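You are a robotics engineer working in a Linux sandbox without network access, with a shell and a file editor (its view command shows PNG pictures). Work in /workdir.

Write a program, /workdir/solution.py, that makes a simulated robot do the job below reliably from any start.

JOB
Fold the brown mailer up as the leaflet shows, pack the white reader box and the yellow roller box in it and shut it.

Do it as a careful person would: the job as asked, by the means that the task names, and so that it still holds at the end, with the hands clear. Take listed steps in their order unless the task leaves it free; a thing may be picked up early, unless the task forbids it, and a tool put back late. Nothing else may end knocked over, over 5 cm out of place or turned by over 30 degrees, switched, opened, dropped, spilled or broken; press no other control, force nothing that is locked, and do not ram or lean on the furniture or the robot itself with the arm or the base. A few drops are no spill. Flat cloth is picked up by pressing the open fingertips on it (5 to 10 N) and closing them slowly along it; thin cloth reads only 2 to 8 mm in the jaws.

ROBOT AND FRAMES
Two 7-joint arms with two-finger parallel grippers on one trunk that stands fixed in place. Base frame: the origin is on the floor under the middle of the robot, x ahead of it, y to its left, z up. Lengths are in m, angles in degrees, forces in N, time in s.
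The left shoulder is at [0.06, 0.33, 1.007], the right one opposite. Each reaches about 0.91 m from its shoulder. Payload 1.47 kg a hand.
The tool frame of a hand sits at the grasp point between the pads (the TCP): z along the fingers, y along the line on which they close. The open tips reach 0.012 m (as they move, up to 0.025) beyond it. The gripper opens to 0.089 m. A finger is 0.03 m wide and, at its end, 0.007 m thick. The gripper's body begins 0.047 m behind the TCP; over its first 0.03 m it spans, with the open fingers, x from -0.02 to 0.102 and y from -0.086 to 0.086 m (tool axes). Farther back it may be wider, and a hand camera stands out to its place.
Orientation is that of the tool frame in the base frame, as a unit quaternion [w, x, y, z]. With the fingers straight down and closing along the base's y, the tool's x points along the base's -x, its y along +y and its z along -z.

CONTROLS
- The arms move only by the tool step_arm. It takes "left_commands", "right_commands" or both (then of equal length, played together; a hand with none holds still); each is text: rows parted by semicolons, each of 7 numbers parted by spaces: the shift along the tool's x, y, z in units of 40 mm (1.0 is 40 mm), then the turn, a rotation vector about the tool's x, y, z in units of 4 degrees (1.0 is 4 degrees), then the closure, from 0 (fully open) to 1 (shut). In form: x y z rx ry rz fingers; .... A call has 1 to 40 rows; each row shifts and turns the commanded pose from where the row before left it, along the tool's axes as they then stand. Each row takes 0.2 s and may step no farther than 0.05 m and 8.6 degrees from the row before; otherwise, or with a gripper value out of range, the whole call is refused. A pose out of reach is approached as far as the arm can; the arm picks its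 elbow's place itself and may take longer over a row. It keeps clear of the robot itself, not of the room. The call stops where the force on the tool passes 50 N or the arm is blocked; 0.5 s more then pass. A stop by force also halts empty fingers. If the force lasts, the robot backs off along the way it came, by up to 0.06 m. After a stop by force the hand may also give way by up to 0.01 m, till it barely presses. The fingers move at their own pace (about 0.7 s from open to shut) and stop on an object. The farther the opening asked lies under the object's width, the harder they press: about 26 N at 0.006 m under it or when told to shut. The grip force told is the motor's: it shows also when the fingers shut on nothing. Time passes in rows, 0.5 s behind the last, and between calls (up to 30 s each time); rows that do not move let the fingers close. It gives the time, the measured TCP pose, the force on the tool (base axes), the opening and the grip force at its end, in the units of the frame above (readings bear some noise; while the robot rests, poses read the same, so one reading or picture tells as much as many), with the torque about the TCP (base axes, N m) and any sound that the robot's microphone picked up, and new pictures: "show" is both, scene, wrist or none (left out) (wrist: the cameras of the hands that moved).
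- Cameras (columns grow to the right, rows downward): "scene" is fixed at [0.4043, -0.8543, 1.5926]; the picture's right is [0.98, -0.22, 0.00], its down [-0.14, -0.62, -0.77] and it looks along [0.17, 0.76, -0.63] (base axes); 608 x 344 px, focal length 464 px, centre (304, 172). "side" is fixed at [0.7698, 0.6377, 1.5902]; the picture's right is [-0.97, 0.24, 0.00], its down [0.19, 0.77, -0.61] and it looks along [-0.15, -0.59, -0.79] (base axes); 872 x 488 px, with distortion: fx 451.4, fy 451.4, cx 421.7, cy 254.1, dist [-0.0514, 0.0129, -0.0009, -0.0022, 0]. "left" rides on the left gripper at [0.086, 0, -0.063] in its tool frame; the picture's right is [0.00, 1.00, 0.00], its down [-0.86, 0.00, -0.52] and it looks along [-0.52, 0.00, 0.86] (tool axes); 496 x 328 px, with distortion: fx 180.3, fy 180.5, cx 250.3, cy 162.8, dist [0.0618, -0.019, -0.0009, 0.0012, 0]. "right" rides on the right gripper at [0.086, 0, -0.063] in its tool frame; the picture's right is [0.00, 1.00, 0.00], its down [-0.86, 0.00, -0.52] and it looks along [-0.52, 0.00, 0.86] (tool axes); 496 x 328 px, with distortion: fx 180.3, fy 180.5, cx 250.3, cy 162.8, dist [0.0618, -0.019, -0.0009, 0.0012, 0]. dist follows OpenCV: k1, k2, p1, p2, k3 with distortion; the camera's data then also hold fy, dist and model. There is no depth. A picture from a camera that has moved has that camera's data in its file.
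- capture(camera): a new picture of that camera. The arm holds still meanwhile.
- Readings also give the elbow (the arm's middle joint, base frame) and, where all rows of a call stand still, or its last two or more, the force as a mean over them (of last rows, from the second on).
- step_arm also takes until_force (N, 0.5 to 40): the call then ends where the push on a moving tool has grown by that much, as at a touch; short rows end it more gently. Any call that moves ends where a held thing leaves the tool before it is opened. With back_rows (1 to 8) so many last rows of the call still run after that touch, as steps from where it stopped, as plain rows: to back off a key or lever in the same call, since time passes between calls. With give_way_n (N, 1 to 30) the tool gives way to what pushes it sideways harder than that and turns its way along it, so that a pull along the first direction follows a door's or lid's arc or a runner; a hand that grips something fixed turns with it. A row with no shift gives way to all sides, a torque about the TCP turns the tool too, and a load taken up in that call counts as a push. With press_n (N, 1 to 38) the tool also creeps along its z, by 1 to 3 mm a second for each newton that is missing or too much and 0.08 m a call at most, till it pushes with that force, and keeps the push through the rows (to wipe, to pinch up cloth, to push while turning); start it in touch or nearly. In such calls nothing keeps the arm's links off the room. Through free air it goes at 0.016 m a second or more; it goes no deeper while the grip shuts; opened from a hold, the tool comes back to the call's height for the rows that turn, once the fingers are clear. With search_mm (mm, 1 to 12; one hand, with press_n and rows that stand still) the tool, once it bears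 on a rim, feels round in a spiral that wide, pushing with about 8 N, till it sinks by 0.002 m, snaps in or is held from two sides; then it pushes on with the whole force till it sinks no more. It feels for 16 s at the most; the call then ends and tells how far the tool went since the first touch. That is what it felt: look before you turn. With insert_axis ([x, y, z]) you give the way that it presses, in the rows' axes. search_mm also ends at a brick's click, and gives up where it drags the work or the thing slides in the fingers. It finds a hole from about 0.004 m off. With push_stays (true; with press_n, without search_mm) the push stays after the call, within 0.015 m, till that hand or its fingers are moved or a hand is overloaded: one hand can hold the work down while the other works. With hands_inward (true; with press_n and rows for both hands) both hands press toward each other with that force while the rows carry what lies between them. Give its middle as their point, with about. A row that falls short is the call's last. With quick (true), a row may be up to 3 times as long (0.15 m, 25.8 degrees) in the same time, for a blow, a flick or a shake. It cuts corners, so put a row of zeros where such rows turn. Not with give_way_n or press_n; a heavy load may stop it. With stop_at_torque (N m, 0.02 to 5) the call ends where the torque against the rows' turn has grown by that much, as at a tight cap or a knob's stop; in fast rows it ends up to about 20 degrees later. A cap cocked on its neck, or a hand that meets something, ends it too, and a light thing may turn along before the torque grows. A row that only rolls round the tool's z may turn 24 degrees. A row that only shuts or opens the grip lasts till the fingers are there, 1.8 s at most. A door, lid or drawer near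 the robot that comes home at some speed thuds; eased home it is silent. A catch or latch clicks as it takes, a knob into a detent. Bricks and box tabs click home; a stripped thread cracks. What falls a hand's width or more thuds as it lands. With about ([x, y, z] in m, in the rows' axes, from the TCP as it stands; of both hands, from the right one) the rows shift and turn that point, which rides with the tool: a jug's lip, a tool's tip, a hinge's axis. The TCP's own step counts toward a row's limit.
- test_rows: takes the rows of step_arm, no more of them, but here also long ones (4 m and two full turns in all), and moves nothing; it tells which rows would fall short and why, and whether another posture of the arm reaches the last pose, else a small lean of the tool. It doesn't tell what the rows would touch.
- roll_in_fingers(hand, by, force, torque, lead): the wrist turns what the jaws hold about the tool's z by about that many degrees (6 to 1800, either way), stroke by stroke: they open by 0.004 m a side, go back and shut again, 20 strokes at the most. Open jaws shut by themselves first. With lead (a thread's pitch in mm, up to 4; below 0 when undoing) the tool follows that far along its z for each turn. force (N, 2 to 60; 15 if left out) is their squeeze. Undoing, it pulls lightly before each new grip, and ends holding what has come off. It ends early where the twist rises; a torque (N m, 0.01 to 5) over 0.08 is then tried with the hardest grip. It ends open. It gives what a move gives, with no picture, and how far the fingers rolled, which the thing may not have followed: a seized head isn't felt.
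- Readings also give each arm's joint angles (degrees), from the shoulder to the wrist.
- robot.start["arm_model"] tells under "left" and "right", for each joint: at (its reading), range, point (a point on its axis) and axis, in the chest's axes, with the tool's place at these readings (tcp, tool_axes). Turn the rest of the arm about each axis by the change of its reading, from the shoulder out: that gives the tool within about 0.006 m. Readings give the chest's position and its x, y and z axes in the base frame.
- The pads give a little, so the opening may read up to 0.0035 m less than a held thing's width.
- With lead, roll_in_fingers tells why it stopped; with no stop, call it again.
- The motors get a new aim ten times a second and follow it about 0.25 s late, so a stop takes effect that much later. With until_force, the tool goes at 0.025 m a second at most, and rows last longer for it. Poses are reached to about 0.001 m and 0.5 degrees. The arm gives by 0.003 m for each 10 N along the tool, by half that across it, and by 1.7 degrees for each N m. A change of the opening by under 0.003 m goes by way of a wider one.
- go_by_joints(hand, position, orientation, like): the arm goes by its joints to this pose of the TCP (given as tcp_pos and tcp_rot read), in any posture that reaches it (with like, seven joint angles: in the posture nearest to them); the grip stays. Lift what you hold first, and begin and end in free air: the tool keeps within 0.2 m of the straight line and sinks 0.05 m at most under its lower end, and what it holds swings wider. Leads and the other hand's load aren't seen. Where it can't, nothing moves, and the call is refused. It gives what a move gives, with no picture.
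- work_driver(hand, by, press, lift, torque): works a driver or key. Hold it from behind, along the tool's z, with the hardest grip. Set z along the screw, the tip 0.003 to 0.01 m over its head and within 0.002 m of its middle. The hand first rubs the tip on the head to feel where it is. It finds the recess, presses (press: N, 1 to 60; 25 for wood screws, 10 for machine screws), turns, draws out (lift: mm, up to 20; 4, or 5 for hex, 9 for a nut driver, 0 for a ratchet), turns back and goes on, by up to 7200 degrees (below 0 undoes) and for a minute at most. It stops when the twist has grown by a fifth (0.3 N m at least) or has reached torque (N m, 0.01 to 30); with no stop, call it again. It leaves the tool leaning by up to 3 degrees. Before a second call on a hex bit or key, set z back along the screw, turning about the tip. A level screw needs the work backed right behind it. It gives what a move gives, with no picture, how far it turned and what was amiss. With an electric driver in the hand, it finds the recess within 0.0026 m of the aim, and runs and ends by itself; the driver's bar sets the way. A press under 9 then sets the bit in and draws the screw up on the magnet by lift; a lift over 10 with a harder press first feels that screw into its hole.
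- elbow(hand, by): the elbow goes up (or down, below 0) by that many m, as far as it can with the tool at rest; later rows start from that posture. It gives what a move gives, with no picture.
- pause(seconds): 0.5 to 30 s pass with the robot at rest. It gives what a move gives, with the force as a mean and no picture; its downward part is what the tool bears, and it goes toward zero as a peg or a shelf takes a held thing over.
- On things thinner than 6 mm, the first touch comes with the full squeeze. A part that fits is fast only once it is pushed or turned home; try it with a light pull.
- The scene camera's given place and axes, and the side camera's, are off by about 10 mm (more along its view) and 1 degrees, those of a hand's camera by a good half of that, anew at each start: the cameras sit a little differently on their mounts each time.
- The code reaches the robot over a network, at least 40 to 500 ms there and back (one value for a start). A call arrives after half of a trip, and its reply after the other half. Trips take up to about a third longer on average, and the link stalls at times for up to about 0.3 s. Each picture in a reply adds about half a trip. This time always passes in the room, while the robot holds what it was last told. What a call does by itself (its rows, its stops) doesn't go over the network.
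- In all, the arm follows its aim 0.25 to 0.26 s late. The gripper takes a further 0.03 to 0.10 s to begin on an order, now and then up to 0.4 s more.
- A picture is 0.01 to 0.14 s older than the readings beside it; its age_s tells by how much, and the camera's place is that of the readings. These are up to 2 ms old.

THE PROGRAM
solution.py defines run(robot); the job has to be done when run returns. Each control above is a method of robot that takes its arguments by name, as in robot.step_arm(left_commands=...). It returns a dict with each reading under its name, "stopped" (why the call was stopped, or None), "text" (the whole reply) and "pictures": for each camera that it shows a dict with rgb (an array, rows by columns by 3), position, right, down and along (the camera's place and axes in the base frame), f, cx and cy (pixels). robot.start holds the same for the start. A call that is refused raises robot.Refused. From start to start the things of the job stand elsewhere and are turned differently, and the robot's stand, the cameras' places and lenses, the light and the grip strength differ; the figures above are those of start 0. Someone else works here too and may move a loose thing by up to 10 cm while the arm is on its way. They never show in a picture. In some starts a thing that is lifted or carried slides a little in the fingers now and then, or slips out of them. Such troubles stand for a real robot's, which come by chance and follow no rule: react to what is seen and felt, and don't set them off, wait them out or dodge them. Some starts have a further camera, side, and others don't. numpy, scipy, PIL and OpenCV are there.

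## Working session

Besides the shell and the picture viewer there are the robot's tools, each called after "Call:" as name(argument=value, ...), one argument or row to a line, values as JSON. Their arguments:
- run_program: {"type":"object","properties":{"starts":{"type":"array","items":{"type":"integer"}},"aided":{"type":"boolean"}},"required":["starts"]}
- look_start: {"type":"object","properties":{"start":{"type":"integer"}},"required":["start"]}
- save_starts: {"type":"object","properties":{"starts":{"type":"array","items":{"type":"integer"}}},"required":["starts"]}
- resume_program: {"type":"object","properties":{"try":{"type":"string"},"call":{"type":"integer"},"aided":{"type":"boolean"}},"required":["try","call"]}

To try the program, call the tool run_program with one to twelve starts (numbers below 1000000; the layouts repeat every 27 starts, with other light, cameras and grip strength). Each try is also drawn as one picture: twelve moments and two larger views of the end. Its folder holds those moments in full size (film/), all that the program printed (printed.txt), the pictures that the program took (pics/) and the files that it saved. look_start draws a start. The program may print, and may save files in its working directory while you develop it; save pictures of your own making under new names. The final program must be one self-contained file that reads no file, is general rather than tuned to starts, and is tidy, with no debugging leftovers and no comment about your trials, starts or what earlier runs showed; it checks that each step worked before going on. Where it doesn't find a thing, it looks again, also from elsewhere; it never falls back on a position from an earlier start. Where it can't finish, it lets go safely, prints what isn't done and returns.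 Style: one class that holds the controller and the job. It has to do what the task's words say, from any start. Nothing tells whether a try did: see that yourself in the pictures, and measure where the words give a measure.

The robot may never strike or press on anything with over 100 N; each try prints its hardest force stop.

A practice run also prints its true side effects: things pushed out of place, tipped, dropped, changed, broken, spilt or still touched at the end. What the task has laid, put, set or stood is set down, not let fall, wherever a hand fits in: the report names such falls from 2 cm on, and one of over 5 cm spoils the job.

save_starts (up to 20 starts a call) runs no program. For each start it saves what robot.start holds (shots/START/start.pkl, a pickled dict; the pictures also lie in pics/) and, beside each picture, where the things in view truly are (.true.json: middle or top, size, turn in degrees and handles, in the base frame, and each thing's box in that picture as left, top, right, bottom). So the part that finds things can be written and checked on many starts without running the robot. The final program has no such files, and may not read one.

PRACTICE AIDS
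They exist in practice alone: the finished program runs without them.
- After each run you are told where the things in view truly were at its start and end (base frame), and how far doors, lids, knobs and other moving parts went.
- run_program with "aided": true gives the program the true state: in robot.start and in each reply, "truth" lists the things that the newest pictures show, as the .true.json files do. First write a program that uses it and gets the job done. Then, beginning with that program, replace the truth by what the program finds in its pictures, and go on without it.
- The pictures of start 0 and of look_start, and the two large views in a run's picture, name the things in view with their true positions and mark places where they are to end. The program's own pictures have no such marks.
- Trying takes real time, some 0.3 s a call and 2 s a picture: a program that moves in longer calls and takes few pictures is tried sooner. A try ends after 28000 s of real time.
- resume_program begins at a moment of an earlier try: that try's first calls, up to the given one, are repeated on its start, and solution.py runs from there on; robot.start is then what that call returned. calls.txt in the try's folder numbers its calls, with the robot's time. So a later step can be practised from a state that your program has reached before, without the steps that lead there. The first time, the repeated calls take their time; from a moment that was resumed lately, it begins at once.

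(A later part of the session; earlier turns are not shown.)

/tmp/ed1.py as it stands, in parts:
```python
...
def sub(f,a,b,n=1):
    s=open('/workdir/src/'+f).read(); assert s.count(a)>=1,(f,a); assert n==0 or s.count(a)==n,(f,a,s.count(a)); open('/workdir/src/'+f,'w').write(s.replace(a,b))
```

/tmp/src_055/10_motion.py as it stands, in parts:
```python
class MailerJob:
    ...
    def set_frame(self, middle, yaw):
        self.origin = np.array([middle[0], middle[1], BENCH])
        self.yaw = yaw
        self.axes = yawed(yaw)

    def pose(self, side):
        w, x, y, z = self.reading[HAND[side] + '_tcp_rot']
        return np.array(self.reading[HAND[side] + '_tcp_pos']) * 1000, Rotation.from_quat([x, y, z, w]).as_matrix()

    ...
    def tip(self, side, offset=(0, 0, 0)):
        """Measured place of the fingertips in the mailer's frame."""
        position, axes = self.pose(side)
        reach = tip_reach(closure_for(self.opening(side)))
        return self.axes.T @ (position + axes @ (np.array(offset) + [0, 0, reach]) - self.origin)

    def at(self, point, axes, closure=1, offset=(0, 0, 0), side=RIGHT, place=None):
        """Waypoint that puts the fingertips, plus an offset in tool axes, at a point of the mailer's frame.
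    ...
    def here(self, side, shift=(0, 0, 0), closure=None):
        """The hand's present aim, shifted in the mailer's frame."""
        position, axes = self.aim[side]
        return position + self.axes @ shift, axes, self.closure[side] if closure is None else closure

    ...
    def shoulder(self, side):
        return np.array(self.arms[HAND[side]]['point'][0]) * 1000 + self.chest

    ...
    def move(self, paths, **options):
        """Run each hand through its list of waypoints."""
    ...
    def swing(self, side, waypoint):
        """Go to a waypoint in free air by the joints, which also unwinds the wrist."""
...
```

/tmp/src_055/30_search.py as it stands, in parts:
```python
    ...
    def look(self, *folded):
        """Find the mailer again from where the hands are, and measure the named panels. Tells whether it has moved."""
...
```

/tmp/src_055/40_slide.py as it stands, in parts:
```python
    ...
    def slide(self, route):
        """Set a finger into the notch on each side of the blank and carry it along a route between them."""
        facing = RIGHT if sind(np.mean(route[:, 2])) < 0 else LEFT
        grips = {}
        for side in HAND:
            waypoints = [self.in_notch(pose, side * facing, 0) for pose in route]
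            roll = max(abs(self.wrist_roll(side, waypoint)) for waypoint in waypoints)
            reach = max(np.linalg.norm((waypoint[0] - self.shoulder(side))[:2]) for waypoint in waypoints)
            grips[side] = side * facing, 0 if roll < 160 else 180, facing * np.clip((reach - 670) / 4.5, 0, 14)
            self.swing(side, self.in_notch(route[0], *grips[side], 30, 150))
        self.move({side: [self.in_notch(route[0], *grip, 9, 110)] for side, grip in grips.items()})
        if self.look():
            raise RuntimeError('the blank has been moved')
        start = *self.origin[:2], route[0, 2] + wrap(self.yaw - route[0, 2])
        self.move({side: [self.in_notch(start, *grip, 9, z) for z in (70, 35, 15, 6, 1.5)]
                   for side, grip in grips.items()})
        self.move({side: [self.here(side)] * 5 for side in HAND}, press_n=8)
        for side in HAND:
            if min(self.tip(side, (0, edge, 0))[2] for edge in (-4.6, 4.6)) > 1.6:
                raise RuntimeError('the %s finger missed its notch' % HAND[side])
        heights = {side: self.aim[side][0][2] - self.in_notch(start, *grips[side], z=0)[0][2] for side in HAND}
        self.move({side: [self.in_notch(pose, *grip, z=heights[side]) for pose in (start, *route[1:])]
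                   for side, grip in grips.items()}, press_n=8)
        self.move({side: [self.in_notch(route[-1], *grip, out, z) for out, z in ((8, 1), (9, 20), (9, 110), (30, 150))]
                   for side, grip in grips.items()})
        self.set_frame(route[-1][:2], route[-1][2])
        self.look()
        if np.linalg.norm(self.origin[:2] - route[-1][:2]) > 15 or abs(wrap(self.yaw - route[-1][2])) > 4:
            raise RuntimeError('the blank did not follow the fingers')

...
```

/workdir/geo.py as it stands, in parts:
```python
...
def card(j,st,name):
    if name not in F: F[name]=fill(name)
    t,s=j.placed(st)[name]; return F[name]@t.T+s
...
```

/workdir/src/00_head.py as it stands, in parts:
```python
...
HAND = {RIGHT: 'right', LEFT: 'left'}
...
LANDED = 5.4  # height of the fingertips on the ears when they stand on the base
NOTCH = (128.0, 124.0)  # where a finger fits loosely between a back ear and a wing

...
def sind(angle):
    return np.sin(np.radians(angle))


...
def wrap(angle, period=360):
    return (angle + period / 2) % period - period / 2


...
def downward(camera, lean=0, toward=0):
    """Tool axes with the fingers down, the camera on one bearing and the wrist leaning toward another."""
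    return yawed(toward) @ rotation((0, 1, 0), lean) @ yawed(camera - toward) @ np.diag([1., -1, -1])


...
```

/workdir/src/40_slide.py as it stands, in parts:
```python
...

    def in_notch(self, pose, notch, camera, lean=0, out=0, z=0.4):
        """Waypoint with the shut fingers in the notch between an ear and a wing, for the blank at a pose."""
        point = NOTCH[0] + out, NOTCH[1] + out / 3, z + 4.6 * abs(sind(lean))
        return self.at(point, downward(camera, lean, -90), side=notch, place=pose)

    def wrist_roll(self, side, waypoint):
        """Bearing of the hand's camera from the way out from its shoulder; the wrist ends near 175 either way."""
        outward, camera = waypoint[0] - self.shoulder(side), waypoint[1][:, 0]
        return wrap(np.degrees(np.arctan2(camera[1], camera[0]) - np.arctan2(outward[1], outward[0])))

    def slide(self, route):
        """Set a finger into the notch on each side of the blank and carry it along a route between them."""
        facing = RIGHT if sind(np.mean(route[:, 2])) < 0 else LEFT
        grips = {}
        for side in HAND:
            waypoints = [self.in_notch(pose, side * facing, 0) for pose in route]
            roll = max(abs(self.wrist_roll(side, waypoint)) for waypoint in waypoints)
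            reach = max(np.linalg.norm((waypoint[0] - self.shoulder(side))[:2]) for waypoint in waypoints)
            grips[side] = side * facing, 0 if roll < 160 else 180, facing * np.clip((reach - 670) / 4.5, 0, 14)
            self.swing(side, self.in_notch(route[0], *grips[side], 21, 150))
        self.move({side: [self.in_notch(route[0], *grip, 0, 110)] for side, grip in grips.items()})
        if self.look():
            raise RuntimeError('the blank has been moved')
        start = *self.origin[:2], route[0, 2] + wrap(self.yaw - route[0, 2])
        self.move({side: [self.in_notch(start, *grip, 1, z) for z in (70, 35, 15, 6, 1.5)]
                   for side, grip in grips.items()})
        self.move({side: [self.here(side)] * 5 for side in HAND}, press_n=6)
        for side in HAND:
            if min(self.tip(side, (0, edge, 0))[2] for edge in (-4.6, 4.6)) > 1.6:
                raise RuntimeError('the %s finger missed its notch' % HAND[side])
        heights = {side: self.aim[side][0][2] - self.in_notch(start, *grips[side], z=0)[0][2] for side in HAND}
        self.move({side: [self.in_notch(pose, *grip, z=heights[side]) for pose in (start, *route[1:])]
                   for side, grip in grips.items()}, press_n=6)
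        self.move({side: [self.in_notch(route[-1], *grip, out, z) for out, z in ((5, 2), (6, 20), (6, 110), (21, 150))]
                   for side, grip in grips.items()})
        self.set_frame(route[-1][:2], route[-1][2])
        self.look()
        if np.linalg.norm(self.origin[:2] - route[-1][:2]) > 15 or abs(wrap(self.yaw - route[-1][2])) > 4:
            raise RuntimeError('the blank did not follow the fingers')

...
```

```bash
cd /workdir && for s in 0 26 7 20; do echo "--- $s"; python lg.py 057_start$s 20 200 all | grep -E "slide|ROUTE|TROUB" | cut -c1-210; done; grep -n "slide:81[0-9]" -A12 runs/057_start7/raw.txt | cut -c1-260 | sed -n 14,32p
```

```text
--- 0
37 slide:804 R(149 131 152)o0 L(-24 -38 190)o0
39 slide:804 L(-148 131 150)o0
41 slide:805 R(129 123 110)o0 L(-129 124 111)o0
 LOOK slide:806 q0.96 err [-0.8 -0.4] -0.3 at 552 98 -75.3 tilt 0 
44 slide:809 R(130 125 1)o0 L(-130 126 2)o0
45 slide:811 R(129 126 1)o0 F0,-4,5 L(-130 125 -0)o0 F-1,-3,6
48 slide:816 R(140 59 3)o0 F-3,4,10 L(-114 84 0)o0 F-7,-0,7
51 slide:818 R(169 58 145)o0 L(-128 93 149)o0
 LOOK slide:821 q0.96 err [-0.5 -0.4] 0.4 at 509 90 -80.6 tilt 0 
--- 26
 ROUTE 445.0 [577.4 95.9 -93.3] [520. 70. -86.] 16 
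41 slide:804 R(150 131 151)o0 L(-10 -68 191)o0
42 slide:804 L(-150 132 150)o0
44 slide:805 R(127 124 110)o0 L(-126 125 111)o0
 LOOK slide:806 q0.96 err [-0.8 -0.4] -0.2 at 578 97 -93.2 tilt 0 
46 slide:809 R(129 124 2)o0 L(-128 125 1)o0
47 slide:811 R(129 124 0)o0 F2,-3,6 L(-128 125 0)o0 F-0,-4,6
51 slide:816 R(134 84 1)o0 F-6,0,6 L(-118 53 0)o0 F-6,-2,8
53 slide:818 R(164 94 149)o0 L(-132 56 149)o0
 LOOK slide:821 q0.97 err [-1.5 0.5] -0.3 at 521 81 -86.3 tilt 0 
--- 7
38 slide:804 R(149 131 150)o0 L(-96 -59 190)o0
39 slide:804 L(-149 130 150)o0
40 slide:805 R(128 124 110)o0 L(-128 124 111)o0
 LOOK slide:806 q0.95 err [0.1 0.7] -0.6 at 493 -3 -129.6 tilt 0 
43 slide:809 R(129 124 2)o0 L(-129 125 3)o0
45 slide:811 R(130 124 -0)o0 F3,-1,6 L(-128 126 0)o0 F0,-3,5
49 slide:816 R(31 197 0)o0 F6,1,6 L(-168 34 3)o0 F0,3,6
51 slide:818 R(40 211 151)o0 L(-189 21 148)o0
 LOOK slide:821 q0.93 err [ 0.2 -0.6] -0.4 at 519 -25 -95.4 tilt 0 
== TROUBLE RuntimeError('the blank did not follow the fingers') 
 ROUTE 345.0 [519.3 -25.3 -95.5] [500. -20. -90.] 9 
98 slide:804 R(149 130 150)o0 L(-134 -23 190)o0
99 slide:804 L(-149 131 150)o0
101 slide:805 R(128 124 110)o0 L(-128 124 110)o0
 LOOK slide:806 q0.97 err [ 0.2 -0.3] -0.6 at 520 -25 -95.6 tilt 0 
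104 slide:809 R(130 125 2)o0 L(-129 125 2)o0
105 slide:811 R(130 125 0)o0 F1,-4,7 L(-129 124 0)o0 F-1,-3,5
108 slide:816 R(115 118 0)o0 F4,-0,6 L(-138 94 0)o0 F4,2,6
110 slide:818 R(132 124 148)o0 L(-166 96 146)o0
 LOOK slide:821 q0.98 err [-0.2 0.4] 0.2 at 502 -28 -90.8 tilt 0 
--- 20
35 slide:804 R(149 131 151)o0 L(-62 182 191)o0
38 slide:804 L(-150 131 150)o0
39 slide:805 R(128 125 110)o0 L(-127 126 109)o0
 LOOK slide:806 q0.98 err [ 0.7 -0. ] -0.1 at 486 -80 -26.1 tilt 0 
41 slide:809 R(130 125 1)o0 L(-129 124 1)o0
43 slide:811 R(130 124 0)o0 F-2,-3,6 L(-129 124 0)o0 F-3,1,7
51 slide:816 R(60 18 0)o0 F4,-1,6 L(-70 240 3)o0 F3,0,5
53 slide:818 R(70 4 148)o0 L(-78 259 149)o0
 LOOK slide:821 q0.96 err [0.4 0.1] 0.5 at 385 -14 -68.5 tilt 0 
== TROUBLE RuntimeError('the blank did not follow the fingers') 
 ROUTE 250.0 [385.9 -14.4 -68.6] [410. 40. -86.] 18 
94 slide:804 R(149 131 150)o0 L(-70 161 191)o0
95 slide:804 L(-149 131 150)o0
96 slide:805 R(126 124 109)o0 L(-127 125 109)o0
 LOOK slide:806 q0.98 err [0.6 0.4] 0.5 at 386 -14 -68.5 tilt 0 
98 slide:809 R(128 124 2)o0 L(-128 125 1)o0
100 slide:811 R(128 124 0)o0 F-0,-2,6 L(-128 125 -0)o0 F-3,-2,6
104 slide:816 R(123 124 0)o0 F5,0,7 L(-124 200 0)o0 F4,-2,5
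106 slide:818 R(138 124 149)o0 L(-144 212 149)o0
 LOOK slide:821 q0.97 err [-0. 0.8] -0.4 at 408 22 -82.4 tilt 0 
== TROUBLE RuntimeError('the blank did not follow the fingers') 
--
205:48.9 slide:816 clock: 48.9
206-left_tcp_pos: [0.6246, 0.1055, 0.7674]
207-left_tcp_rot: [0.029, 0.708, 0.705, 0.023]
208-left_force: [2.2, -2.1, 5.9]
209-left_moment: [-0.02, -0.03, -0.04]
210-left_opening: 0.0
211-left_grip_force: 23.4
212-left_joint angles: [30.9, 38.9, -10.3, 98.2, 8.4, 39.5, 106.5]
213-left_elbow: [0.2562, 0.2191, 1.2036]
214-right_tcp_pos: [0.6253, -0.1517, 0.7645]
215-right_tcp_rot: [-0.001, -0.704, 0.71, -0.001]
216-right_force: [-2.7, -5.3, 5.6]
217-right_moment: [-0.04, 0.09, 0.05]
--
226:51.1 slide:818 clock: 51.1
227-left_tcp_pos: [0.6295, 0.1295, 0.9117]
228-left_tcp_rot: [0.015, 0.705, 0.709, 0.02]
229-left_force: [-0.9, -1.4, 0.3]
```

View /workdir/runs/057_start0/film.png

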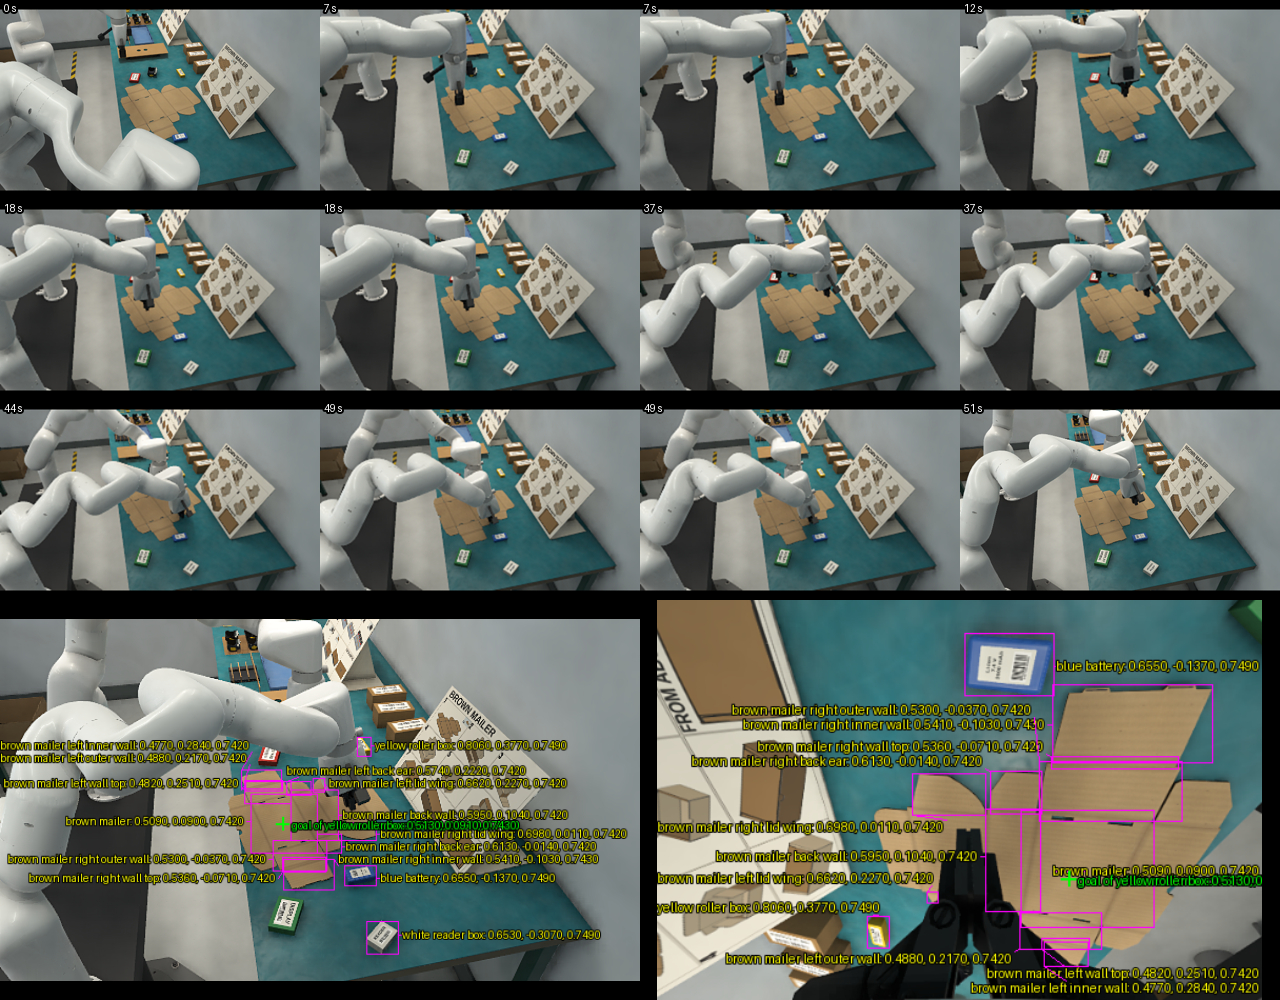

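```bash
cd /workdir && python - <<'E'
exec(open('/tmp/ed1.py').read())
sub('00_head.py',"NOTCH = (128.0, 124.0)","NOTCH = (134.5, 129.0)")
s=open('src/40_slide.py').read()
a=s.index("    def in_notch(");b=s.index("    def wrist_roll")
s=s[:a]+'''    def in_notch(self, pose, side, notch, camera, out=0, z=0):
        """Waypoint with the shut fingers edgewise in the notch between an ear and a wing, for the blank at a pose.

        Their bevelled flat sides would climb the card. Far from its shoulder the hand leans to reach."""
        point = np.array([NOTCH[0] + out, NOTCH[1] + out / 4, z])
        position = self.at(point, downward(camera), side=notch, place=pose)[0]
        lean = np.clip((np.linalg.norm((position - self.shoulder(side))[:2]) - 680) / 4.5, 0, 14)
        axes = downward(camera, lean, -90 * side * notch)
        return self.at(point + (0, 0, 15 * sind(lean)), axes, side=notch, place=pose)

'''+s[b:]
a=s.index("        grips = {}");b=s.index("        self.set_frame(route[-1][:2]")
s=s[:a]+'''        grips = {}
        for side in HAND:
            grips[side] = min(((side, side * facing, camera) for camera in (90, 270)), key=lambda grip: max(
                abs(self.wrist_roll(side, self.in_notch(pose, *grip))) for pose in route))
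            self.swing(side, self.in_notch(route[0], *grips[side], 15, 150))
        self.move({side: [self.in_notch(route[0], *grip, 2, 110)] for side, grip in grips.items()})
        if self.look():
            raise RuntimeError('the blank has been moved')
        start = *self.origin[:2], route[0, 2] + wrap(self.yaw - route[0, 2])
        self.move({side: [self.in_notch(start, *grip, 2, z) for z in (70, 35, 15, 6, 1.5)]
                   for side, grip in grips.items()})
        self.move({side: [self.here(side)] * 5 for side in HAND}, press_n=4)
        for side in HAND:
            if min(self.tip(side, (edge, 0, 0))[2] for edge in (-15, 15)) > 1.6:
                raise RuntimeError('the %s finger missed its notch' % HAND[side])
        heights = {side: self.aim[side][0][2] - self.in_notch(start, *grips[side])[0][2] for side in HAND}
        self.move({side: [self.in_notch(pose, *grip, z=heights[side]) for pose in (start, *route[1:])]
                   for side, grip in grips.items()}, press_n=4)
        self.move({side: [self.in_notch(route[-1], *grip, out, z) for out, z in ((5, 2), (6, 20), (6, 110), (15, 150))]
                   for side, grip in grips.items()})
'''+s[b:]
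open('src/40_slide.py','w').write(s)
E
python build.py 0 1
```

```text
(no output)
```

Call:
run_program(
  starts=[0,26,7,20],
  aided=true,
)

```text
start 0: the program ran to its end; ended at 53 s after 24 calls; force stops 0; side effects: none; picture: runs/058_start0/film.png
truly, at the start (base frame, m): brown mailer middle [0.553, 0.097, 0.742], turned -75.0 degrees; white reader box middle [0.653, -0.307, 0.749], turned 39.0 degrees; brown mailer inside top [0.557, 0.098, 0.743], turned -75.0 degrees; yellow roller box middle [0.806, 0.377, 0.749], turned -85.0 degrees; brown mailer left inner wall middle [0.503, 0.287, 0.742], turned to -0.0 degrees (shut 90.0, open 0.0); brown mailer left wall top middle [0.511, 0.255, 0.742], turned to -0.0 degrees (shut 90.0, open 0.0); brown mailer left outer wall middle [0.52, 0.222, 0.742], turned to 0.0 degrees (shut 90.0, open 0.0); brown mailer left front ear middle [0.439, 0.192, 0.742], turned to -0.0 degrees (shut 90.0, open 0.0); red keypad box middle [0.518, 0.384, 0.749], turned -108.0 degrees; brown mailer left back ear middle [0.605, 0.235, 0.742], turned to -0.0 degrees (shut 90.0, open 0.0); brown mailer front wall middle [0.469, 0.075, 0.742], turned to -0.0 degrees (shut 90.0, open 0.0); spare printer module middle [0.634, 0.415, 0.756], turned -105.0 degrees; brown mailer left lid wing middle [0.692, 0.247, 0.742], turned to -0.0 degrees (shut 90.0, open 0.0); brown mailer back wall middle [0.637, 0.12, 0.742], turned to 0.0 degrees (shut 90.0, open 0.0); brown mailer lid middle [0.72, 0.141, 0.742], turned to -0.0 degrees (shut 90.0, open 0.0); brown mailer right front ear middle [0.5, -0.04, 0.742], turned to -0.0 degrees (shut 90.0, open 0.0)
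truly, at the end (base frame, m): brown mailer middle [0.508, 0.082, 0.742], turned -79.0 degrees; white reader box middle [0.653, -0.307, 0.749], turned 39.0 degrees; brown mailer inside top [0.512, 0.082, 0.743], turned -79.0 degrees; yellow roller box middle [0.806, 0.377, 0.749], turned -85.0 degrees; brown mailer right back ear middle [0.615, -0.02, 0.742], turned to -0.0 degrees (shut 90.0, open 0.0); brown mailer left lid wing middle [0.657, 0.222, 0.742], turned to -0.0 degrees (shut 90.0, open 0.0); brown mailer left back ear middle [0.569, 0.216, 0.742], turned to 0.3 degrees (shut 90.0, open 0.0); blue battery middle [0.655, -0.137, 0.749], turned -87.0 degrees; brown mailer right lid wing middle [0.699, 0.007, 0.742], turned to 0.1 degrees (shut 90.0, open 0.0); brown mailer right wall top middle [0.539, -0.078, 0.742], turned to 0.0 degrees (shut 90.0, open 0.0); brown mailer right outer wall middle [0.533, -0.045, 0.742], turned to 0.0 degrees (shut 90.0, open 0.0); brown mailer right inner wall middle [0.546, -0.111, 0.742], turned to 0.0 degrees (shut 90.0, open 0.0); brown mailer left outer wall middle [0.483, 0.208, 0.742], turned to 0.0 degrees (shut 90.0, open 0.0); brown mailer left wall top middle [0.477, 0.241, 0.742], turned to 0.0 degrees (shut 90.0, open 0.0); brown mailer left inner wall middle [0.47, 0.274, 0.742], turned to 0.0 degrees (shut 90.0, open 0.0); brown mailer lid middle [0.677, 0.115, 0.742], turned to 0.1 degrees (shut 90.0, open 0.0)
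truly, parts that move: brown mailer left inner wall turns from 90 (shut) to 0 (open) degrees: -0 at the start, -0 to -0 on the way, 0 at the end; brown mailer left wall top turns from 90 (shut) to 0 (open) degrees: -0 at the start, -0 to -0 on the way, 0 at the end; brown mailer left outer wall turns from 90 (shut) to 0 (open) degrees: 0 at the start, 0 to 0 on the way, 0 at the end; brown mailer left front ear turns from 90 (shut) to 0 (open) degrees: -0 at the start, -0 to -0 on the way, -0 at the end; brown mailer left back ear turns from 90 (shut) to 0 (open) degrees: -0 at the start, -0 to 0.3 on the way, 0.3 at the end; brown mailer front wall turns from 90 (shut) to 0 (open) degrees: -0 at the start, -0 to -0 on the way, -0 at the end; brown mailer left lid wing turns from 90 (shut) to 0 (open) degrees: -0 at the start, -0 to -0 on the way, -0 at the end; brown mailer back wall turns from 90 (shut) to 0 (open) degrees: 0 at the start, 0 to 0 on the way, -0 at the end
quit at 52.5

start 26: the program ran to its end; ended at 112 s after 52 calls; force stops 0; side effects: none; picture: runs/058_start26/film.png
truly, at the start (base frame, m): brown mailer middle [0.578, 0.096, 0.741], turned -93.0 degrees; white reader box middle [0.743, -0.184, 0.749], turned 39.0 degrees; brown mailer inside top [0.582, 0.095, 0.743], turned -93.0 degrees; yellow roller box middle [0.777, 0.443, 0.749], turned 89.0 degrees
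truly, at the end (base frame, m): brown mailer middle [0.524, 0.073, 0.742], turned -84.0 degrees; white reader box middle [0.743, -0.184, 0.749], turned 39.0 degrees; brown mailer inside top [0.528, 0.074, 0.743], turned -84.0 degrees; yellow roller box middle [0.777, 0.443, 0.749], turned 89.0 degrees; blue battery middle [0.711, -0.085, 0.749], turned -88.0 degrees; brown mailer left lid wing middle [0.685, 0.199, 0.742], turned to -0.0 degrees (shut 90.0, open 0.0); brown mailer left back ear middle [0.597, 0.201, 0.742], turned to 0.0 degrees (shut 90.0, open 0.0); brown mailer right back ear middle [0.621, -0.037, 0.742], turned to 0.0 degrees (shut 90.0, open 0.0); brown mailer right lid wing middle [0.707, -0.018, 0.742], turned to 0.1 degrees (shut 90.0, open 0.0); green display box middle [0.65, -0.171, 0.749], turned -113.0 degrees; brown mailer right wall top middle [0.54, -0.089, 0.742], turned to 0.0 degrees (shut 90.0, open 0.0); brown mailer right outer wall middle [0.537, -0.055, 0.742], turned to 0.0 degrees (shut 90.0, open 0.0); brown mailer right inner wall middle [0.543, -0.122, 0.742], turned to 0.0 degrees (shut 90.0, open 0.0); brown mailer left outer wall middle [0.511, 0.202, 0.742], turned to 0.0 degrees (shut 90.0, open 0.0); brown mailer left wall top middle [0.508, 0.235, 0.742], turned to 0.0 degrees (shut 90.0, open 0.0); brown mailer left inner wall middle [0.504, 0.268, 0.742], turned to 0.0 degrees (shut 90.0, open 0.0)
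truly, parts that move: brown mailer right inner wall turns from 90 (shut) to 0 (open) degrees: 0 at the start, 0 to 0 on the way, 0 at the end; brown mailer right wall top turns from 90 (shut) to 0 (open) degrees: 0 at the start, 0 to 0 on the way, 0 at the end; brown mailer right front ear turns from 90 (shut) to 0 (open) degrees: -0 at the start, -0 to 0.1 on the way, 0.1 at the end; brown mailer right outer wall turns from 90 (shut) to 0 (open) degrees: -0 at the start, -0 to 0.1 on the way, 0 at the end; brown mailer right back ear turns from 90 (shut) to 0 (open) degrees: 0 at the start, 0 to 0 on the way, 0 at the end; brown mailer front wall turns from 90 (shut) to 0 (open) degrees: 0 at the start, 0 to 0 on the way, 0 at the end; brown mailer right lid wing turns from 90 (shut) to 0 (open) degrees: 0 at the start, 0 to 0.1 on the way, 0.1 at the end; brown mailer left front ear turns from 90 (shut) to 0 (open) degrees: -0 at the start, -0 to -0 on the way, 0 at the end
Trying to place the blank: the blank did not follow the fingers
quit at 111.8

start 7: the program ran to its end; ended at 55 s after 24 calls; force stops 0; side effects: none; picture: runs/058_start7/film.png
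truly, at the start (base frame, m): brown mailer middle [0.493, -0.002, 0.741], turned -129.0 degrees; white reader box middle [0.644, -0.285, 0.749], turned 55.0 degrees; brown mailer inside top [0.496, -0.005, 0.743], turned -129.0 degrees; yellow roller box middle [0.726, 0.296, 0.749], turned 117.0 degrees; short divider middle [0.46, 0.87, 0.756], turned -90.0 degrees; short divider middle [0.43, 0.87, 0.756], turned -90.0 degrees; divider rack middle [0.445, 0.87, 0.746], turned -90.0 degrees; short divider middle [0.4, 0.87, 0.756], turned -90.0 degrees; cover sheet middle [0.56, 0.57, 0.776], turned 0.0 degrees; green display box middle [0.488, -0.354, 0.749], turned -81.0 degrees; brown mailer right lid wing middle [0.557, -0.197, 0.741], turned to 0.0 degrees (shut 90.0, open 0.0); brown mailer right back ear middle [0.483, -0.15, 0.741], turned to 0.0 degrees (shut 90.0, open 0.0); sheet rest middle [0.56, 0.57, 0.757], turned 0.0 degrees; blue battery middle [0.584, -0.369, 0.749], turned -113.0 degrees; brown mailer right inner wall middle [0.369, -0.154, 0.741], turned to 0.0 degrees (shut 90.0, open 0.0); brown mailer right wall top middle [0.39, -0.128, 0.741], turned to 0.0 degrees (shut 90.0, open 0.0)
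truly, at the end (base frame, m): brown mailer middle [0.485, -0.008, 0.742], turned -93.0 degrees; white reader box middle [0.644, -0.285, 0.749], turned 55.0 degrees; brown mailer inside top [0.489, -0.008, 0.743], turned -93.0 degrees; yellow roller box middle [0.726, 0.296, 0.749], turned 117.0 degrees; brown mailer right lid wing middle [0.652, -0.126, 0.741], turned to -0.0 degrees (shut 90.0, open 0.0); brown mailer left back ear middle [0.576, 0.107, 0.741], turned to -0.0 degrees (shut 90.0, open 0.0); brown mailer left lid wing middle [0.663, 0.093, 0.742], turned to 0.1 degrees (shut 90.0, open 0.0); brown mailer right back ear middle [0.564, -0.132, 0.742], turned to 0.1 degrees (shut 90.0, open 0.0); brown mailer left outer wall middle [0.491, 0.121, 0.742], turned to 0.0 degrees (shut 90.0, open 0.0); brown mailer left wall top middle [0.493, 0.155, 0.742], turned to 0.0 degrees (shut 90.0, open 0.0); brown mailer left inner wall middle [0.495, 0.188, 0.742], turned to 0.0 degrees (shut 90.0, open 0.0); brown mailer right wall top middle [0.477, -0.171, 0.742], turned to 0.0 degrees (shut 90.0, open 0.0); brown mailer right outer wall middle [0.478, -0.137, 0.742], turned to 0.0 degrees (shut 90.0, open 0.0); brown mailer lid middle [0.657, -0.017, 0.742], turned to 0.0 degrees (shut 90.0, open 0.0); brown mailer right inner wall middle [0.475, -0.204, 0.742], turned to 0.0 degrees (shut 90.0, open 0.0); brown mailer back wall middle [0.572, -0.012, 0.742], turned to -0.0 degrees (shut 90.0, open 0.0)
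truly, parts that move: brown mailer right lid wing turns from 90 (shut) to 0 (open) degrees: 0 at the start, 0 to 0 on the way, -0 at the end; brown mailer right back ear turns from 90 (shut) to 0 (open) degrees: 0 at the start, 0 to 0.1 on the way, 0.1 at the end; brown mailer right inner wall turns from 90 (shut) to 0 (open) degrees: 0 at the start, 0 to 0 on the way, 0 at the end; brown mailer right wall top turns from 90 (shut) to 0 (open) degrees: 0 at the start, 0 to 0 on the way, 0 at the end; brown mailer right outer wall turns from 90 (shut) to 0 (open) degrees: -0 at the start, -0 to -0 on the way, 0 at the end; brown mailer back wall turns from 90 (shut) to 0 (open) degrees: -0 at the start, -0 to -0 on the way, -0 at the end; brown mailer left front ear turns from 90 (shut) to 0 (open) degrees: -0 at the start, -0 to -0 on the way, -0 at the end; brown mailer front wall turns from 90 (shut) to 0 (open) degrees: 0 at the start, 0 to 0 on the way, 0 at the end
quit at 54.1

start 20: the program ran to its end; ended at 108 s after 52 calls; force stops 0; side effects: none; picture: runs/058_start20/film.png
truly, at the start (base frame, m): brown mailer middle [0.485, -0.08, 0.742], turned -26.0 degrees; white reader box middle [0.587, -0.321, 0.749], turned 26.0 degrees; brown mailer inside top [0.487, -0.077, 0.743], turned -26.0 degrees; yellow roller box middle [0.63, 0.359, 0.749], turned -174.0 degrees; brown mailer left lid wing middle [0.463, 0.123, 0.742], turned to -0.0 degrees (shut 90.0, open 0.0); spare printer module middle [0.521, 0.285, 0.756], turned -96.0 degrees; brown mailer left back ear middle [0.415, 0.05, 0.742], turned to -0.0 degrees (shut 90.0, open 0.0); red keypad box middle [0.302, 0.241, 0.749], turned -97.0 degrees; brown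 mailer lid middle [0.561, 0.074, 0.742], turned to -0.0 degrees (shut 90.0, open 0.0); brown mailer tuck flap middle [0.597, 0.148, 0.741], turned to 0.0 degrees (shut 90.0, open 0.0); brown mailer back wall middle [0.524, -0.002, 0.742], turned to 0.0 degrees (shut 90.0, open 0.0); brown mailer left wall top middle [0.339, -0.008, 0.742], turned to -0.0 degrees (shut 90.0, open 0.0); brown mailer left inner wall middle [0.309, 0.007, 0.742], turned to -0.0 degrees (shut 90.0, open 0.0); brown mailer left outer wall middle [0.369, -0.023, 0.742], turned to 0.0 degrees (shut 90.0, open 0.0); brown mailer right lid wing middle [0.66, 0.027, 0.742], turned to -0.0 degrees (shut 90.0, open 0.0); brown mailer left front ear middle [0.34, -0.104, 0.742], turned to -0.0 degrees (shut 90.0, open 0.0)
truly, at the end (base frame, m): brown mailer middle [0.414, 0.017, 0.742], turned -87.0 degrees; white reader box middle [0.587, -0.321, 0.749], turned 26.0 degrees; brown mailer inside top [0.418, 0.017, 0.743], turned -87.0 degrees; yellow roller box middle [0.63, 0.359, 0.749], turned -174.0 degrees; brown mailer right back ear middle [0.506, -0.098, 0.742], turned to -0.0 degrees (shut 90.0, open 0.0); brown mailer right lid wing middle [0.593, -0.083, 0.742], turned to 0.0 degrees (shut 90.0, open 0.0); brown mailer left lid wing middle [0.58, 0.136, 0.742], turned to 0.0 degrees (shut 90.0, open 0.0); brown mailer left back ear middle [0.492, 0.141, 0.742], turned to 0.1 degrees (shut 90.0, open 0.0); spare printer module middle [0.521, 0.285, 0.756], turned -96.0 degrees; brown mailer right outer wall middle [0.421, -0.112, 0.742], turned to 0.0 degrees (shut 90.0, open 0.0); brown mailer right wall top middle [0.423, -0.146, 0.742], turned to 0.0 degrees (shut 90.0, open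 0.0); brown mailer right inner wall middle [0.425, -0.179, 0.742], turned to 0.0 degrees (shut 90.0, open 0.0); brown mailer left wall top middle [0.404, 0.179, 0.742], turned to 0.0 degrees (shut 90.0, open 0.0); brown mailer lid middle [0.586, 0.026, 0.742], turned to 0.0 degrees (shut 90.0, open 0.0); brown mailer left outer wall middle [0.406, 0.145, 0.742], turned to 0.0 degrees (shut 90.0, open 0.0); brown mailer back wall middle [0.501, 0.021, 0.742], turned to -0.0 degrees (shut 90.0, open 0.0)
truly, parts that move: brown mailer left lid wing turns from 90 (shut) to 0 (open) degrees: -0 at the start, -0 to 0.1 on the way, 0 at the end; brown mailer left back ear turns from 90 (shut) to 0 (open) degrees: -0 at the start, -0 to 0.1 on the way, 0.1 at the end; brown mailer lid turns from 90 (shut) to 0 (open) degrees: -0 at the start, -0 to -0 on the way, 0 at the end; brown mailer tuck flap turns from 90 (shut) to 0 (open) degrees: 0 at the start, 0 to 0 on the way, 0 at the end; brown mailer back wall turns from 90 (shut) to 0 (open) degrees: 0 at the start, 0 to 0 on the way, -0 at the end; brown mailer left wall top turns from 90 (shut) to 0 (open) degrees: -0 at the start, -0 to -0 on the way, 0 at the end; brown mailer left inner wall turns from 90 (shut) to 0 (open) degrees: -0 at the start, -0 to -0 on the way, 0 at the end; brown mailer left outer wall turns from 90 (shut) to 0 (open) degrees: 0 at the start, 0 to 0.2 on the way, 0 at the end
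Trying to place the blank: the blank did not follow the fingers
Trying to place the blank: the blank did not follow the fingers
quit at 107.9
```

```bash
cd /workdir && for s in 0 26 7 20; do echo "--- $s"; python lg.py 058_start$s 20 200 all | grep -E "slide:8[1-9]|ROUTE|TROUB|!!" | cut -c1-210; done
```

```text
--- 0
46 slide:812 R(136 130 4)o0 L(-136 130 2)o0
47 slide:814 R(137 131 3)o0 F0,-3,4 L(-136 129 0)o0 F-0,-2,4
50 slide:819 R(150 59 3)o0 F0,1,4 L(-119 88 0)o0 F-4,0,4
52 slide:821 R(169 60 149)o0 L(-129 97 151)o0
 LOOK slide:824 q0.94 err [ 0.1 -1.2] -0.0 at 507 82 -79.0 tilt 0 
--- 26
 ROUTE 445.0 [577.2 96. -93.2] [520. 70. -86.] 16 
47 slide:812 R(136 129 2)o0 L(-137 130 1)o0
49 slide:814 R(137 129 1)o0 F1,-1,4 L(-137 130 0)o0 F-0,-2,5
53 slide:819 R(143 89 3)o0 F-2,0,5 L(-124 56 0)o0 F-4,-1,4
55 slide:821 R(162 95 152)o0 L(-134 58 150)o0
 LOOK slide:824 q0.95 err [-0.1 -1.3] -0.1 at 537 64 -79.1 tilt 0 
== TROUBLE RuntimeError('the blank did not follow the fingers') 
 ROUTE 445.0 [537.1 64.4 -79.3] [520. 70. -86.] 10 
106 slide:812 R(136 129 2)o0 L(-136 130 0)o0
107 slide:814 R(136 130 1)o0 F1,-2,4 L(-136 130 -0)o0 F-0,-2,4
110 slide:819 R(140 98 0)o0 F-0,3,5 L(-130 128 0)o0 F-4,-3,6
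112 slide:821 R(155 100 150)o0 L(-139 134 150)o0
 LOOK slide:824 q0.94 err [-0. -1.] -0.3 at 523 73 -84.3 tilt 0 lbe-3/0 llw-2/-0 
--- 7
46 slide:812 R(137 130 1)o0 L(-136 130 3)o0
48 slide:814 R(137 130 0)o0 F2,-0,4 L(-135 130 1)o0 F1,-2,4
52 slide:819 R(38 194 0)o0 F3,0,4 L(-170 24 0)o0 F-0,2,5
54 slide:821 R(48 206 150)o0 L(-184 17 150)o0
 LOOK slide:824 q0.99 err [-0. -0.3] -0.0 at 485 -8 -93.0 tilt 0 
--- 20
42 slide:812 R(136 130 2)o0 L(-137 130 0)o0
43 slide:814 R(136 131 -0)o0 F-1,-2,4 L(-137 130 -0)o0 F-1,0,4
52 slide:819 R(65 13 0)o0 F5,-1,3 L(-71 249 0)o0 F1,0,4
54 slide:821 R(75 6 150)o0 L(-78 261 151)o0
 LOOK slide:824 q0.99 err [0.5 0.3] 0.1 at 403 11 -81.9 tilt 0 
== TROUBLE RuntimeError('the blank did not follow the fingers') 
 ROUTE 250.0 [404.1 10.1 -81.8] [420. 30. -90.] 11 
102 slide:812 R(136 130 1)o0 L(-136 130 2)o0
103 slide:814 R(136 130 0)o0 F-0,-2,5 L(-136 129 -0)o0 F-1,-1,3
106 slide:819 R(133 129 0)o0 F0,1,6 L(-133 167 0)o0 F-2,-1,3
108 slide:821 R(150 130 149)o0 L(-147 171 150)o0
 LOOK slide:824 q0.99 err [ 1.2 -0. ] 0.3 at 414 16 -86.7 tilt 0 
== TROUBLE RuntimeError('the blank did not follow the fingers') 
```

```bash
cd /workdir && python - <<'E'
exec(open('/tmp/ed1.py').read())
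sub('00_head.py',"NOTCH = (134.5, 129.0)","NOTCH = (131.0, 129.0)")
sub('40_slide.py',"*grip, 2, 110)","*grip, 4, 110)")
sub('40_slide.py',"*grip, 2, z)","*grip, 4, z)")
sub('40_slide.py',"press_n=4","press_n=8",2)
sub('40_slide.py',"((5, 2), (6, 20), (6, 110), (15, 150))","((7, 2), (8, 20), (8, 110), (15, 150))")
E
cat src/30_search.py; python - <<'E'
import pickle,numpy as np,glob
print(glob.glob('/workdir/runs/*_start5'))
E
```

```text
    @staticmethod
    def ascend(merit, pose, steps, turning):
        """Shift and turn a pose (x, y and yaw) for as long as its merit grows, in ever smaller steps."""
        best = merit(pose)
        for step in steps:
            for _ in range(8):
                trials = pose + step * np.vstack([np.eye(3), -np.eye(3)]) * (1, 1, turning)
                merits = [merit(trial) for trial in trials]
                if max(merits) <= best:
                    break
                best, pose = max(merits), trials[int(np.argmax(merits))]
        return pose

    def climb(self, views, state):
        """The state with the place at which the model covers the most card."""
        def moved(pose):
            return dict(state, x=pose[0], y=pose[1], yaw=pose[2])

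        start = np.array([state['x'], state['y'], state['yaw']])
        return moved(self.ascend(lambda pose: self.overlap(views, moved(pose)), start, (48, 24, 12, 6), 0.25))

    def guesses(self, views, expected, folded):
        """States from which a fit may begin, the likeliest first."""
        for search in (False, True):
            state = self.climb(views, expected) if search else expected
            for name in folded:
                state = max((dict(state, **{name: angle}) for angle in np.arange(0, 121, 6)),
                            key=lambda trial: self.overlap(views, trial) - 4 * abs(trial[name] - expected[name]))
            yield state
            for name in folded:
                for step in (-7, 7):
                    yield dict(state, **{name: state[name] + step})
            if folded and not search:
                yield expected

    def look(self, *folded):
        """Find the mailer again from where the hands are, and measure the named panels. Tells whether it has moved."""
        views, expected = self.shots(RIGHT, LEFT), self.state()
        spread = {name: 8 if name in folded else 0.1 if name == 'base' else 2 for name in PANELS}
        spread.update(x=8, y=8, yaw=3)
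        best, state = 0.45, None
        for guess in self.guesses(views, expected, folded):
            fitted, quality = self.fit(views, guess, spread)
            merit = quality - min(0.004 * sum(abs(fitted[name] - expected[name]) for name in folded), 0.1)
            if merit > best + 0.02:
                best, state = merit, fitted
            if best > 0.82:
                break
        if state is None:
            raise RuntimeError('the mailer does not look as it should')
        self.adopt(state)
        shift = np.hypot(state['x'] - expected['x'], state['y'] - expected['y'])
        return shift > 5 or abs(state['yaw'] - expected['yaw']) > 2.5

    def check(self, **least):
        """Measure panels, named with underscores, and make sure that each is folded at least so far."""
        least = {name.replace('_', ' '): angle for name, angle in least.items()}
        self.look(*least)
        for name, angle in least.items():
            if self.angle[name] < angle:
                raise RuntimeError('the %s stands at only %.0f degrees' % (name, self.angle[name]))

    def survey(self):
        """Look at the bench from four sides. Finds the flat blank, and by it how the cameras sit on their mounts."""
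        for middle, rise in (((450, 0), 0), ((480, 0), 50), ((450, 120), 30), ((450, -120), 30)):
            self.set_frame(middle, -90)
            views = []
            for u, v, z, camera in ((170, 20, 300, -90), (170, 120, 300, -180), (130, 60, 250, 90), (110, 60, 190, 0)):
                stations = {side: self.at((u, v, z + rise), downward(camera), side=side) for side in HAND}
                if views:
                    self.move({side: [station] for side, station in stations.items()})
                else:
                    for side, station in stations.items():
                        self.swing(side, station)
                views += self.shots(RIGHT, LEFT)
            self.mount = {hand: np.zeros(6) for hand in HAND.values()}
            state = self.find_blank(views)
            if state:
                state, quality = self.fit(views, state, dict(x=30, y=30, yaw=10), True, (20, 14, 10, 6, 4, 3, 2, 2))
                if quality > 0.88:
                    self.adopt(state)
                    return views
        raise RuntimeError('no flat blank is in sight')

    def bare(self, view):
        """Pixels that show the bench or the mailer."""
        return view['bench'] | view['card'] & (self.silhouette(view, self.state(), 5) > 0)

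    def clear_ground(self, views, grid):
        """Where some view shows bench or mailer, so that nothing stands there."""
        return np.max([self.sample(self.bare(view), self.project(view, grid)) for view in views], 0)

    def find_box(self, name, views):
        """Middle, yaw and size, as it lies, of one of the things to pack, or None."""
        colour, share, (length, width, height) = (GOODS[name][key] for key in ('colour', 'share', 'size'))
        best, box = GOODS[name]['match'], None
        for size, handicap in (((length, width, height), 0), ((length, height, width), 0.1)):
            grid = self.bench_grid(2, size[2] / 2)
            clear = self.clear_ground(views, grid)
            own, pale, lit, dark = np.sum([[self.sample(mask, self.project(view, grid)) for mask in (
                view[colour], view[colour] | view['white'], ~view['dark'], view['dark'])] for view in views], 0)
            own, pale = np.array([own / share, pale / 0.7]) / np.maximum(lit + 0.5 * dark, 0.5)
            for yaw in range(0, 180, 5):
                core, near, far = (self.rectangle(np.array(size[:2]) + margin, yaw) for margin in (0, 4, 20))
                core, ring = core / core.sum(), (far - near) / (far - near).sum()
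                likeness = np.minimum(cv2.filter2D(own, -1, core), cv2.filter2D(pale, -1, core))
                score = cv2.filter2D(clear, -1, ring - core) + np.minimum(likeness, 1)
                cell = np.unravel_index(score.argmax(), score.shape)
                if score[cell] - handicap > best:
                    best, box = score[cell] - handicap, dict(middle=grid[cell], yaw=yaw, size=size)
        return box and self.fit_box(views, colour, box)

    def fit_box(self, views, colour, box):
        """Shift and turn a box till its silhouettes cover the most of its colour and the least of the ground."""
        corners = (np.mgrid[:2, :2, :2].reshape(3, -1).T - 0.5) * box['size']
        evidence = [np.where(view[colour], 1, np.where(self.bare(view), -1, 0.5 * view['white'])) for view in views]

        def cover(pose):
            total = 0
            for view, weights in zip(views, evidence):
                pixels = self.project(view, (*pose[:2], box['middle'][2]) + corners @ yawed(pose[2]).T)
                mask = np.zeros(weights.shape, np.uint8)
                cv2.fillConvexPoly(mask, cv2.convexHull(np.int32(pixels * 8)), 1, shift=3)
                total += weights[mask > 0].sum()
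            return total

        x, y, yaw = self.ascend(cover, np.array([*box['middle'][:2], box['yaw']]), (4, 2, 1), 1)
        return dict(box, middle=np.array([x, y, box['middle'][2]]), yaw=yaw)

    @staticmethod
    def rectangle(size, yaw):
        """A turned rectangle on a grid of 2 mm."""
        cells = np.moveaxis(np.mgrid[-60:61:2, -60:61:2], 0, -1) @ yawed(yaw)[:2, :2]
        return np.clip((size / 2 - np.abs(cells)) / 2 + 0.5, 0, 1).prod(-1).astype(np.float32)
['/workdir/runs/043_start5', '/workdir/runs/042_start5', '/workdir/runs/044_start5']
```

Call:
look_start(
  start=5,
)

```text
clock: 0.0
left_tcp_pos: [0.3883, 0.2522, 1.0862]
left_tcp_rot: [0.0, 0.0, 1.0, 0.0]
left_force: [-1.0, 0.2, -0.2]
left_moment: [0.02, -0.03, 0.0]
left_opening: 0.0892
left_grip_force: 0.2
left_joint angles: [59.5, -34.4, -32.9, 122.4, -17.9, 87.6, -147.8]
left_elbow: [0.0223, 0.4591, 1.2755]
right_tcp_pos: [0.4669, -0.6474, 1.0079]
right_tcp_rot: [0.0, 0.0, 1.0, 0.0]
right_force: [-0.3, 0.6, -0.3]
right_moment: [0.02, 0.01, 0.01]
right_opening: 0.0888
right_grip_force: 0.1
right_joint angles: [-35.2, 7.6, -3.0, 101.0, 0.4, 71.4, 141.7]
right_elbow: [0.1314, -0.3836, 1.2888]
chest position: [-0.0002, -0.0001, 1.0071]
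chest axes: [[1.0, 0.0004, 0.0], [-0.0004, 1.0, 0.0], [0.0, 0.0, 1.0]]
pictures: runs/059_start5/pics/000_scene.png, runs/059_start5/pics/000_right.png, runs/059_start5/pics/000_left.png, runs/059_start5/pics/000_side.png
```

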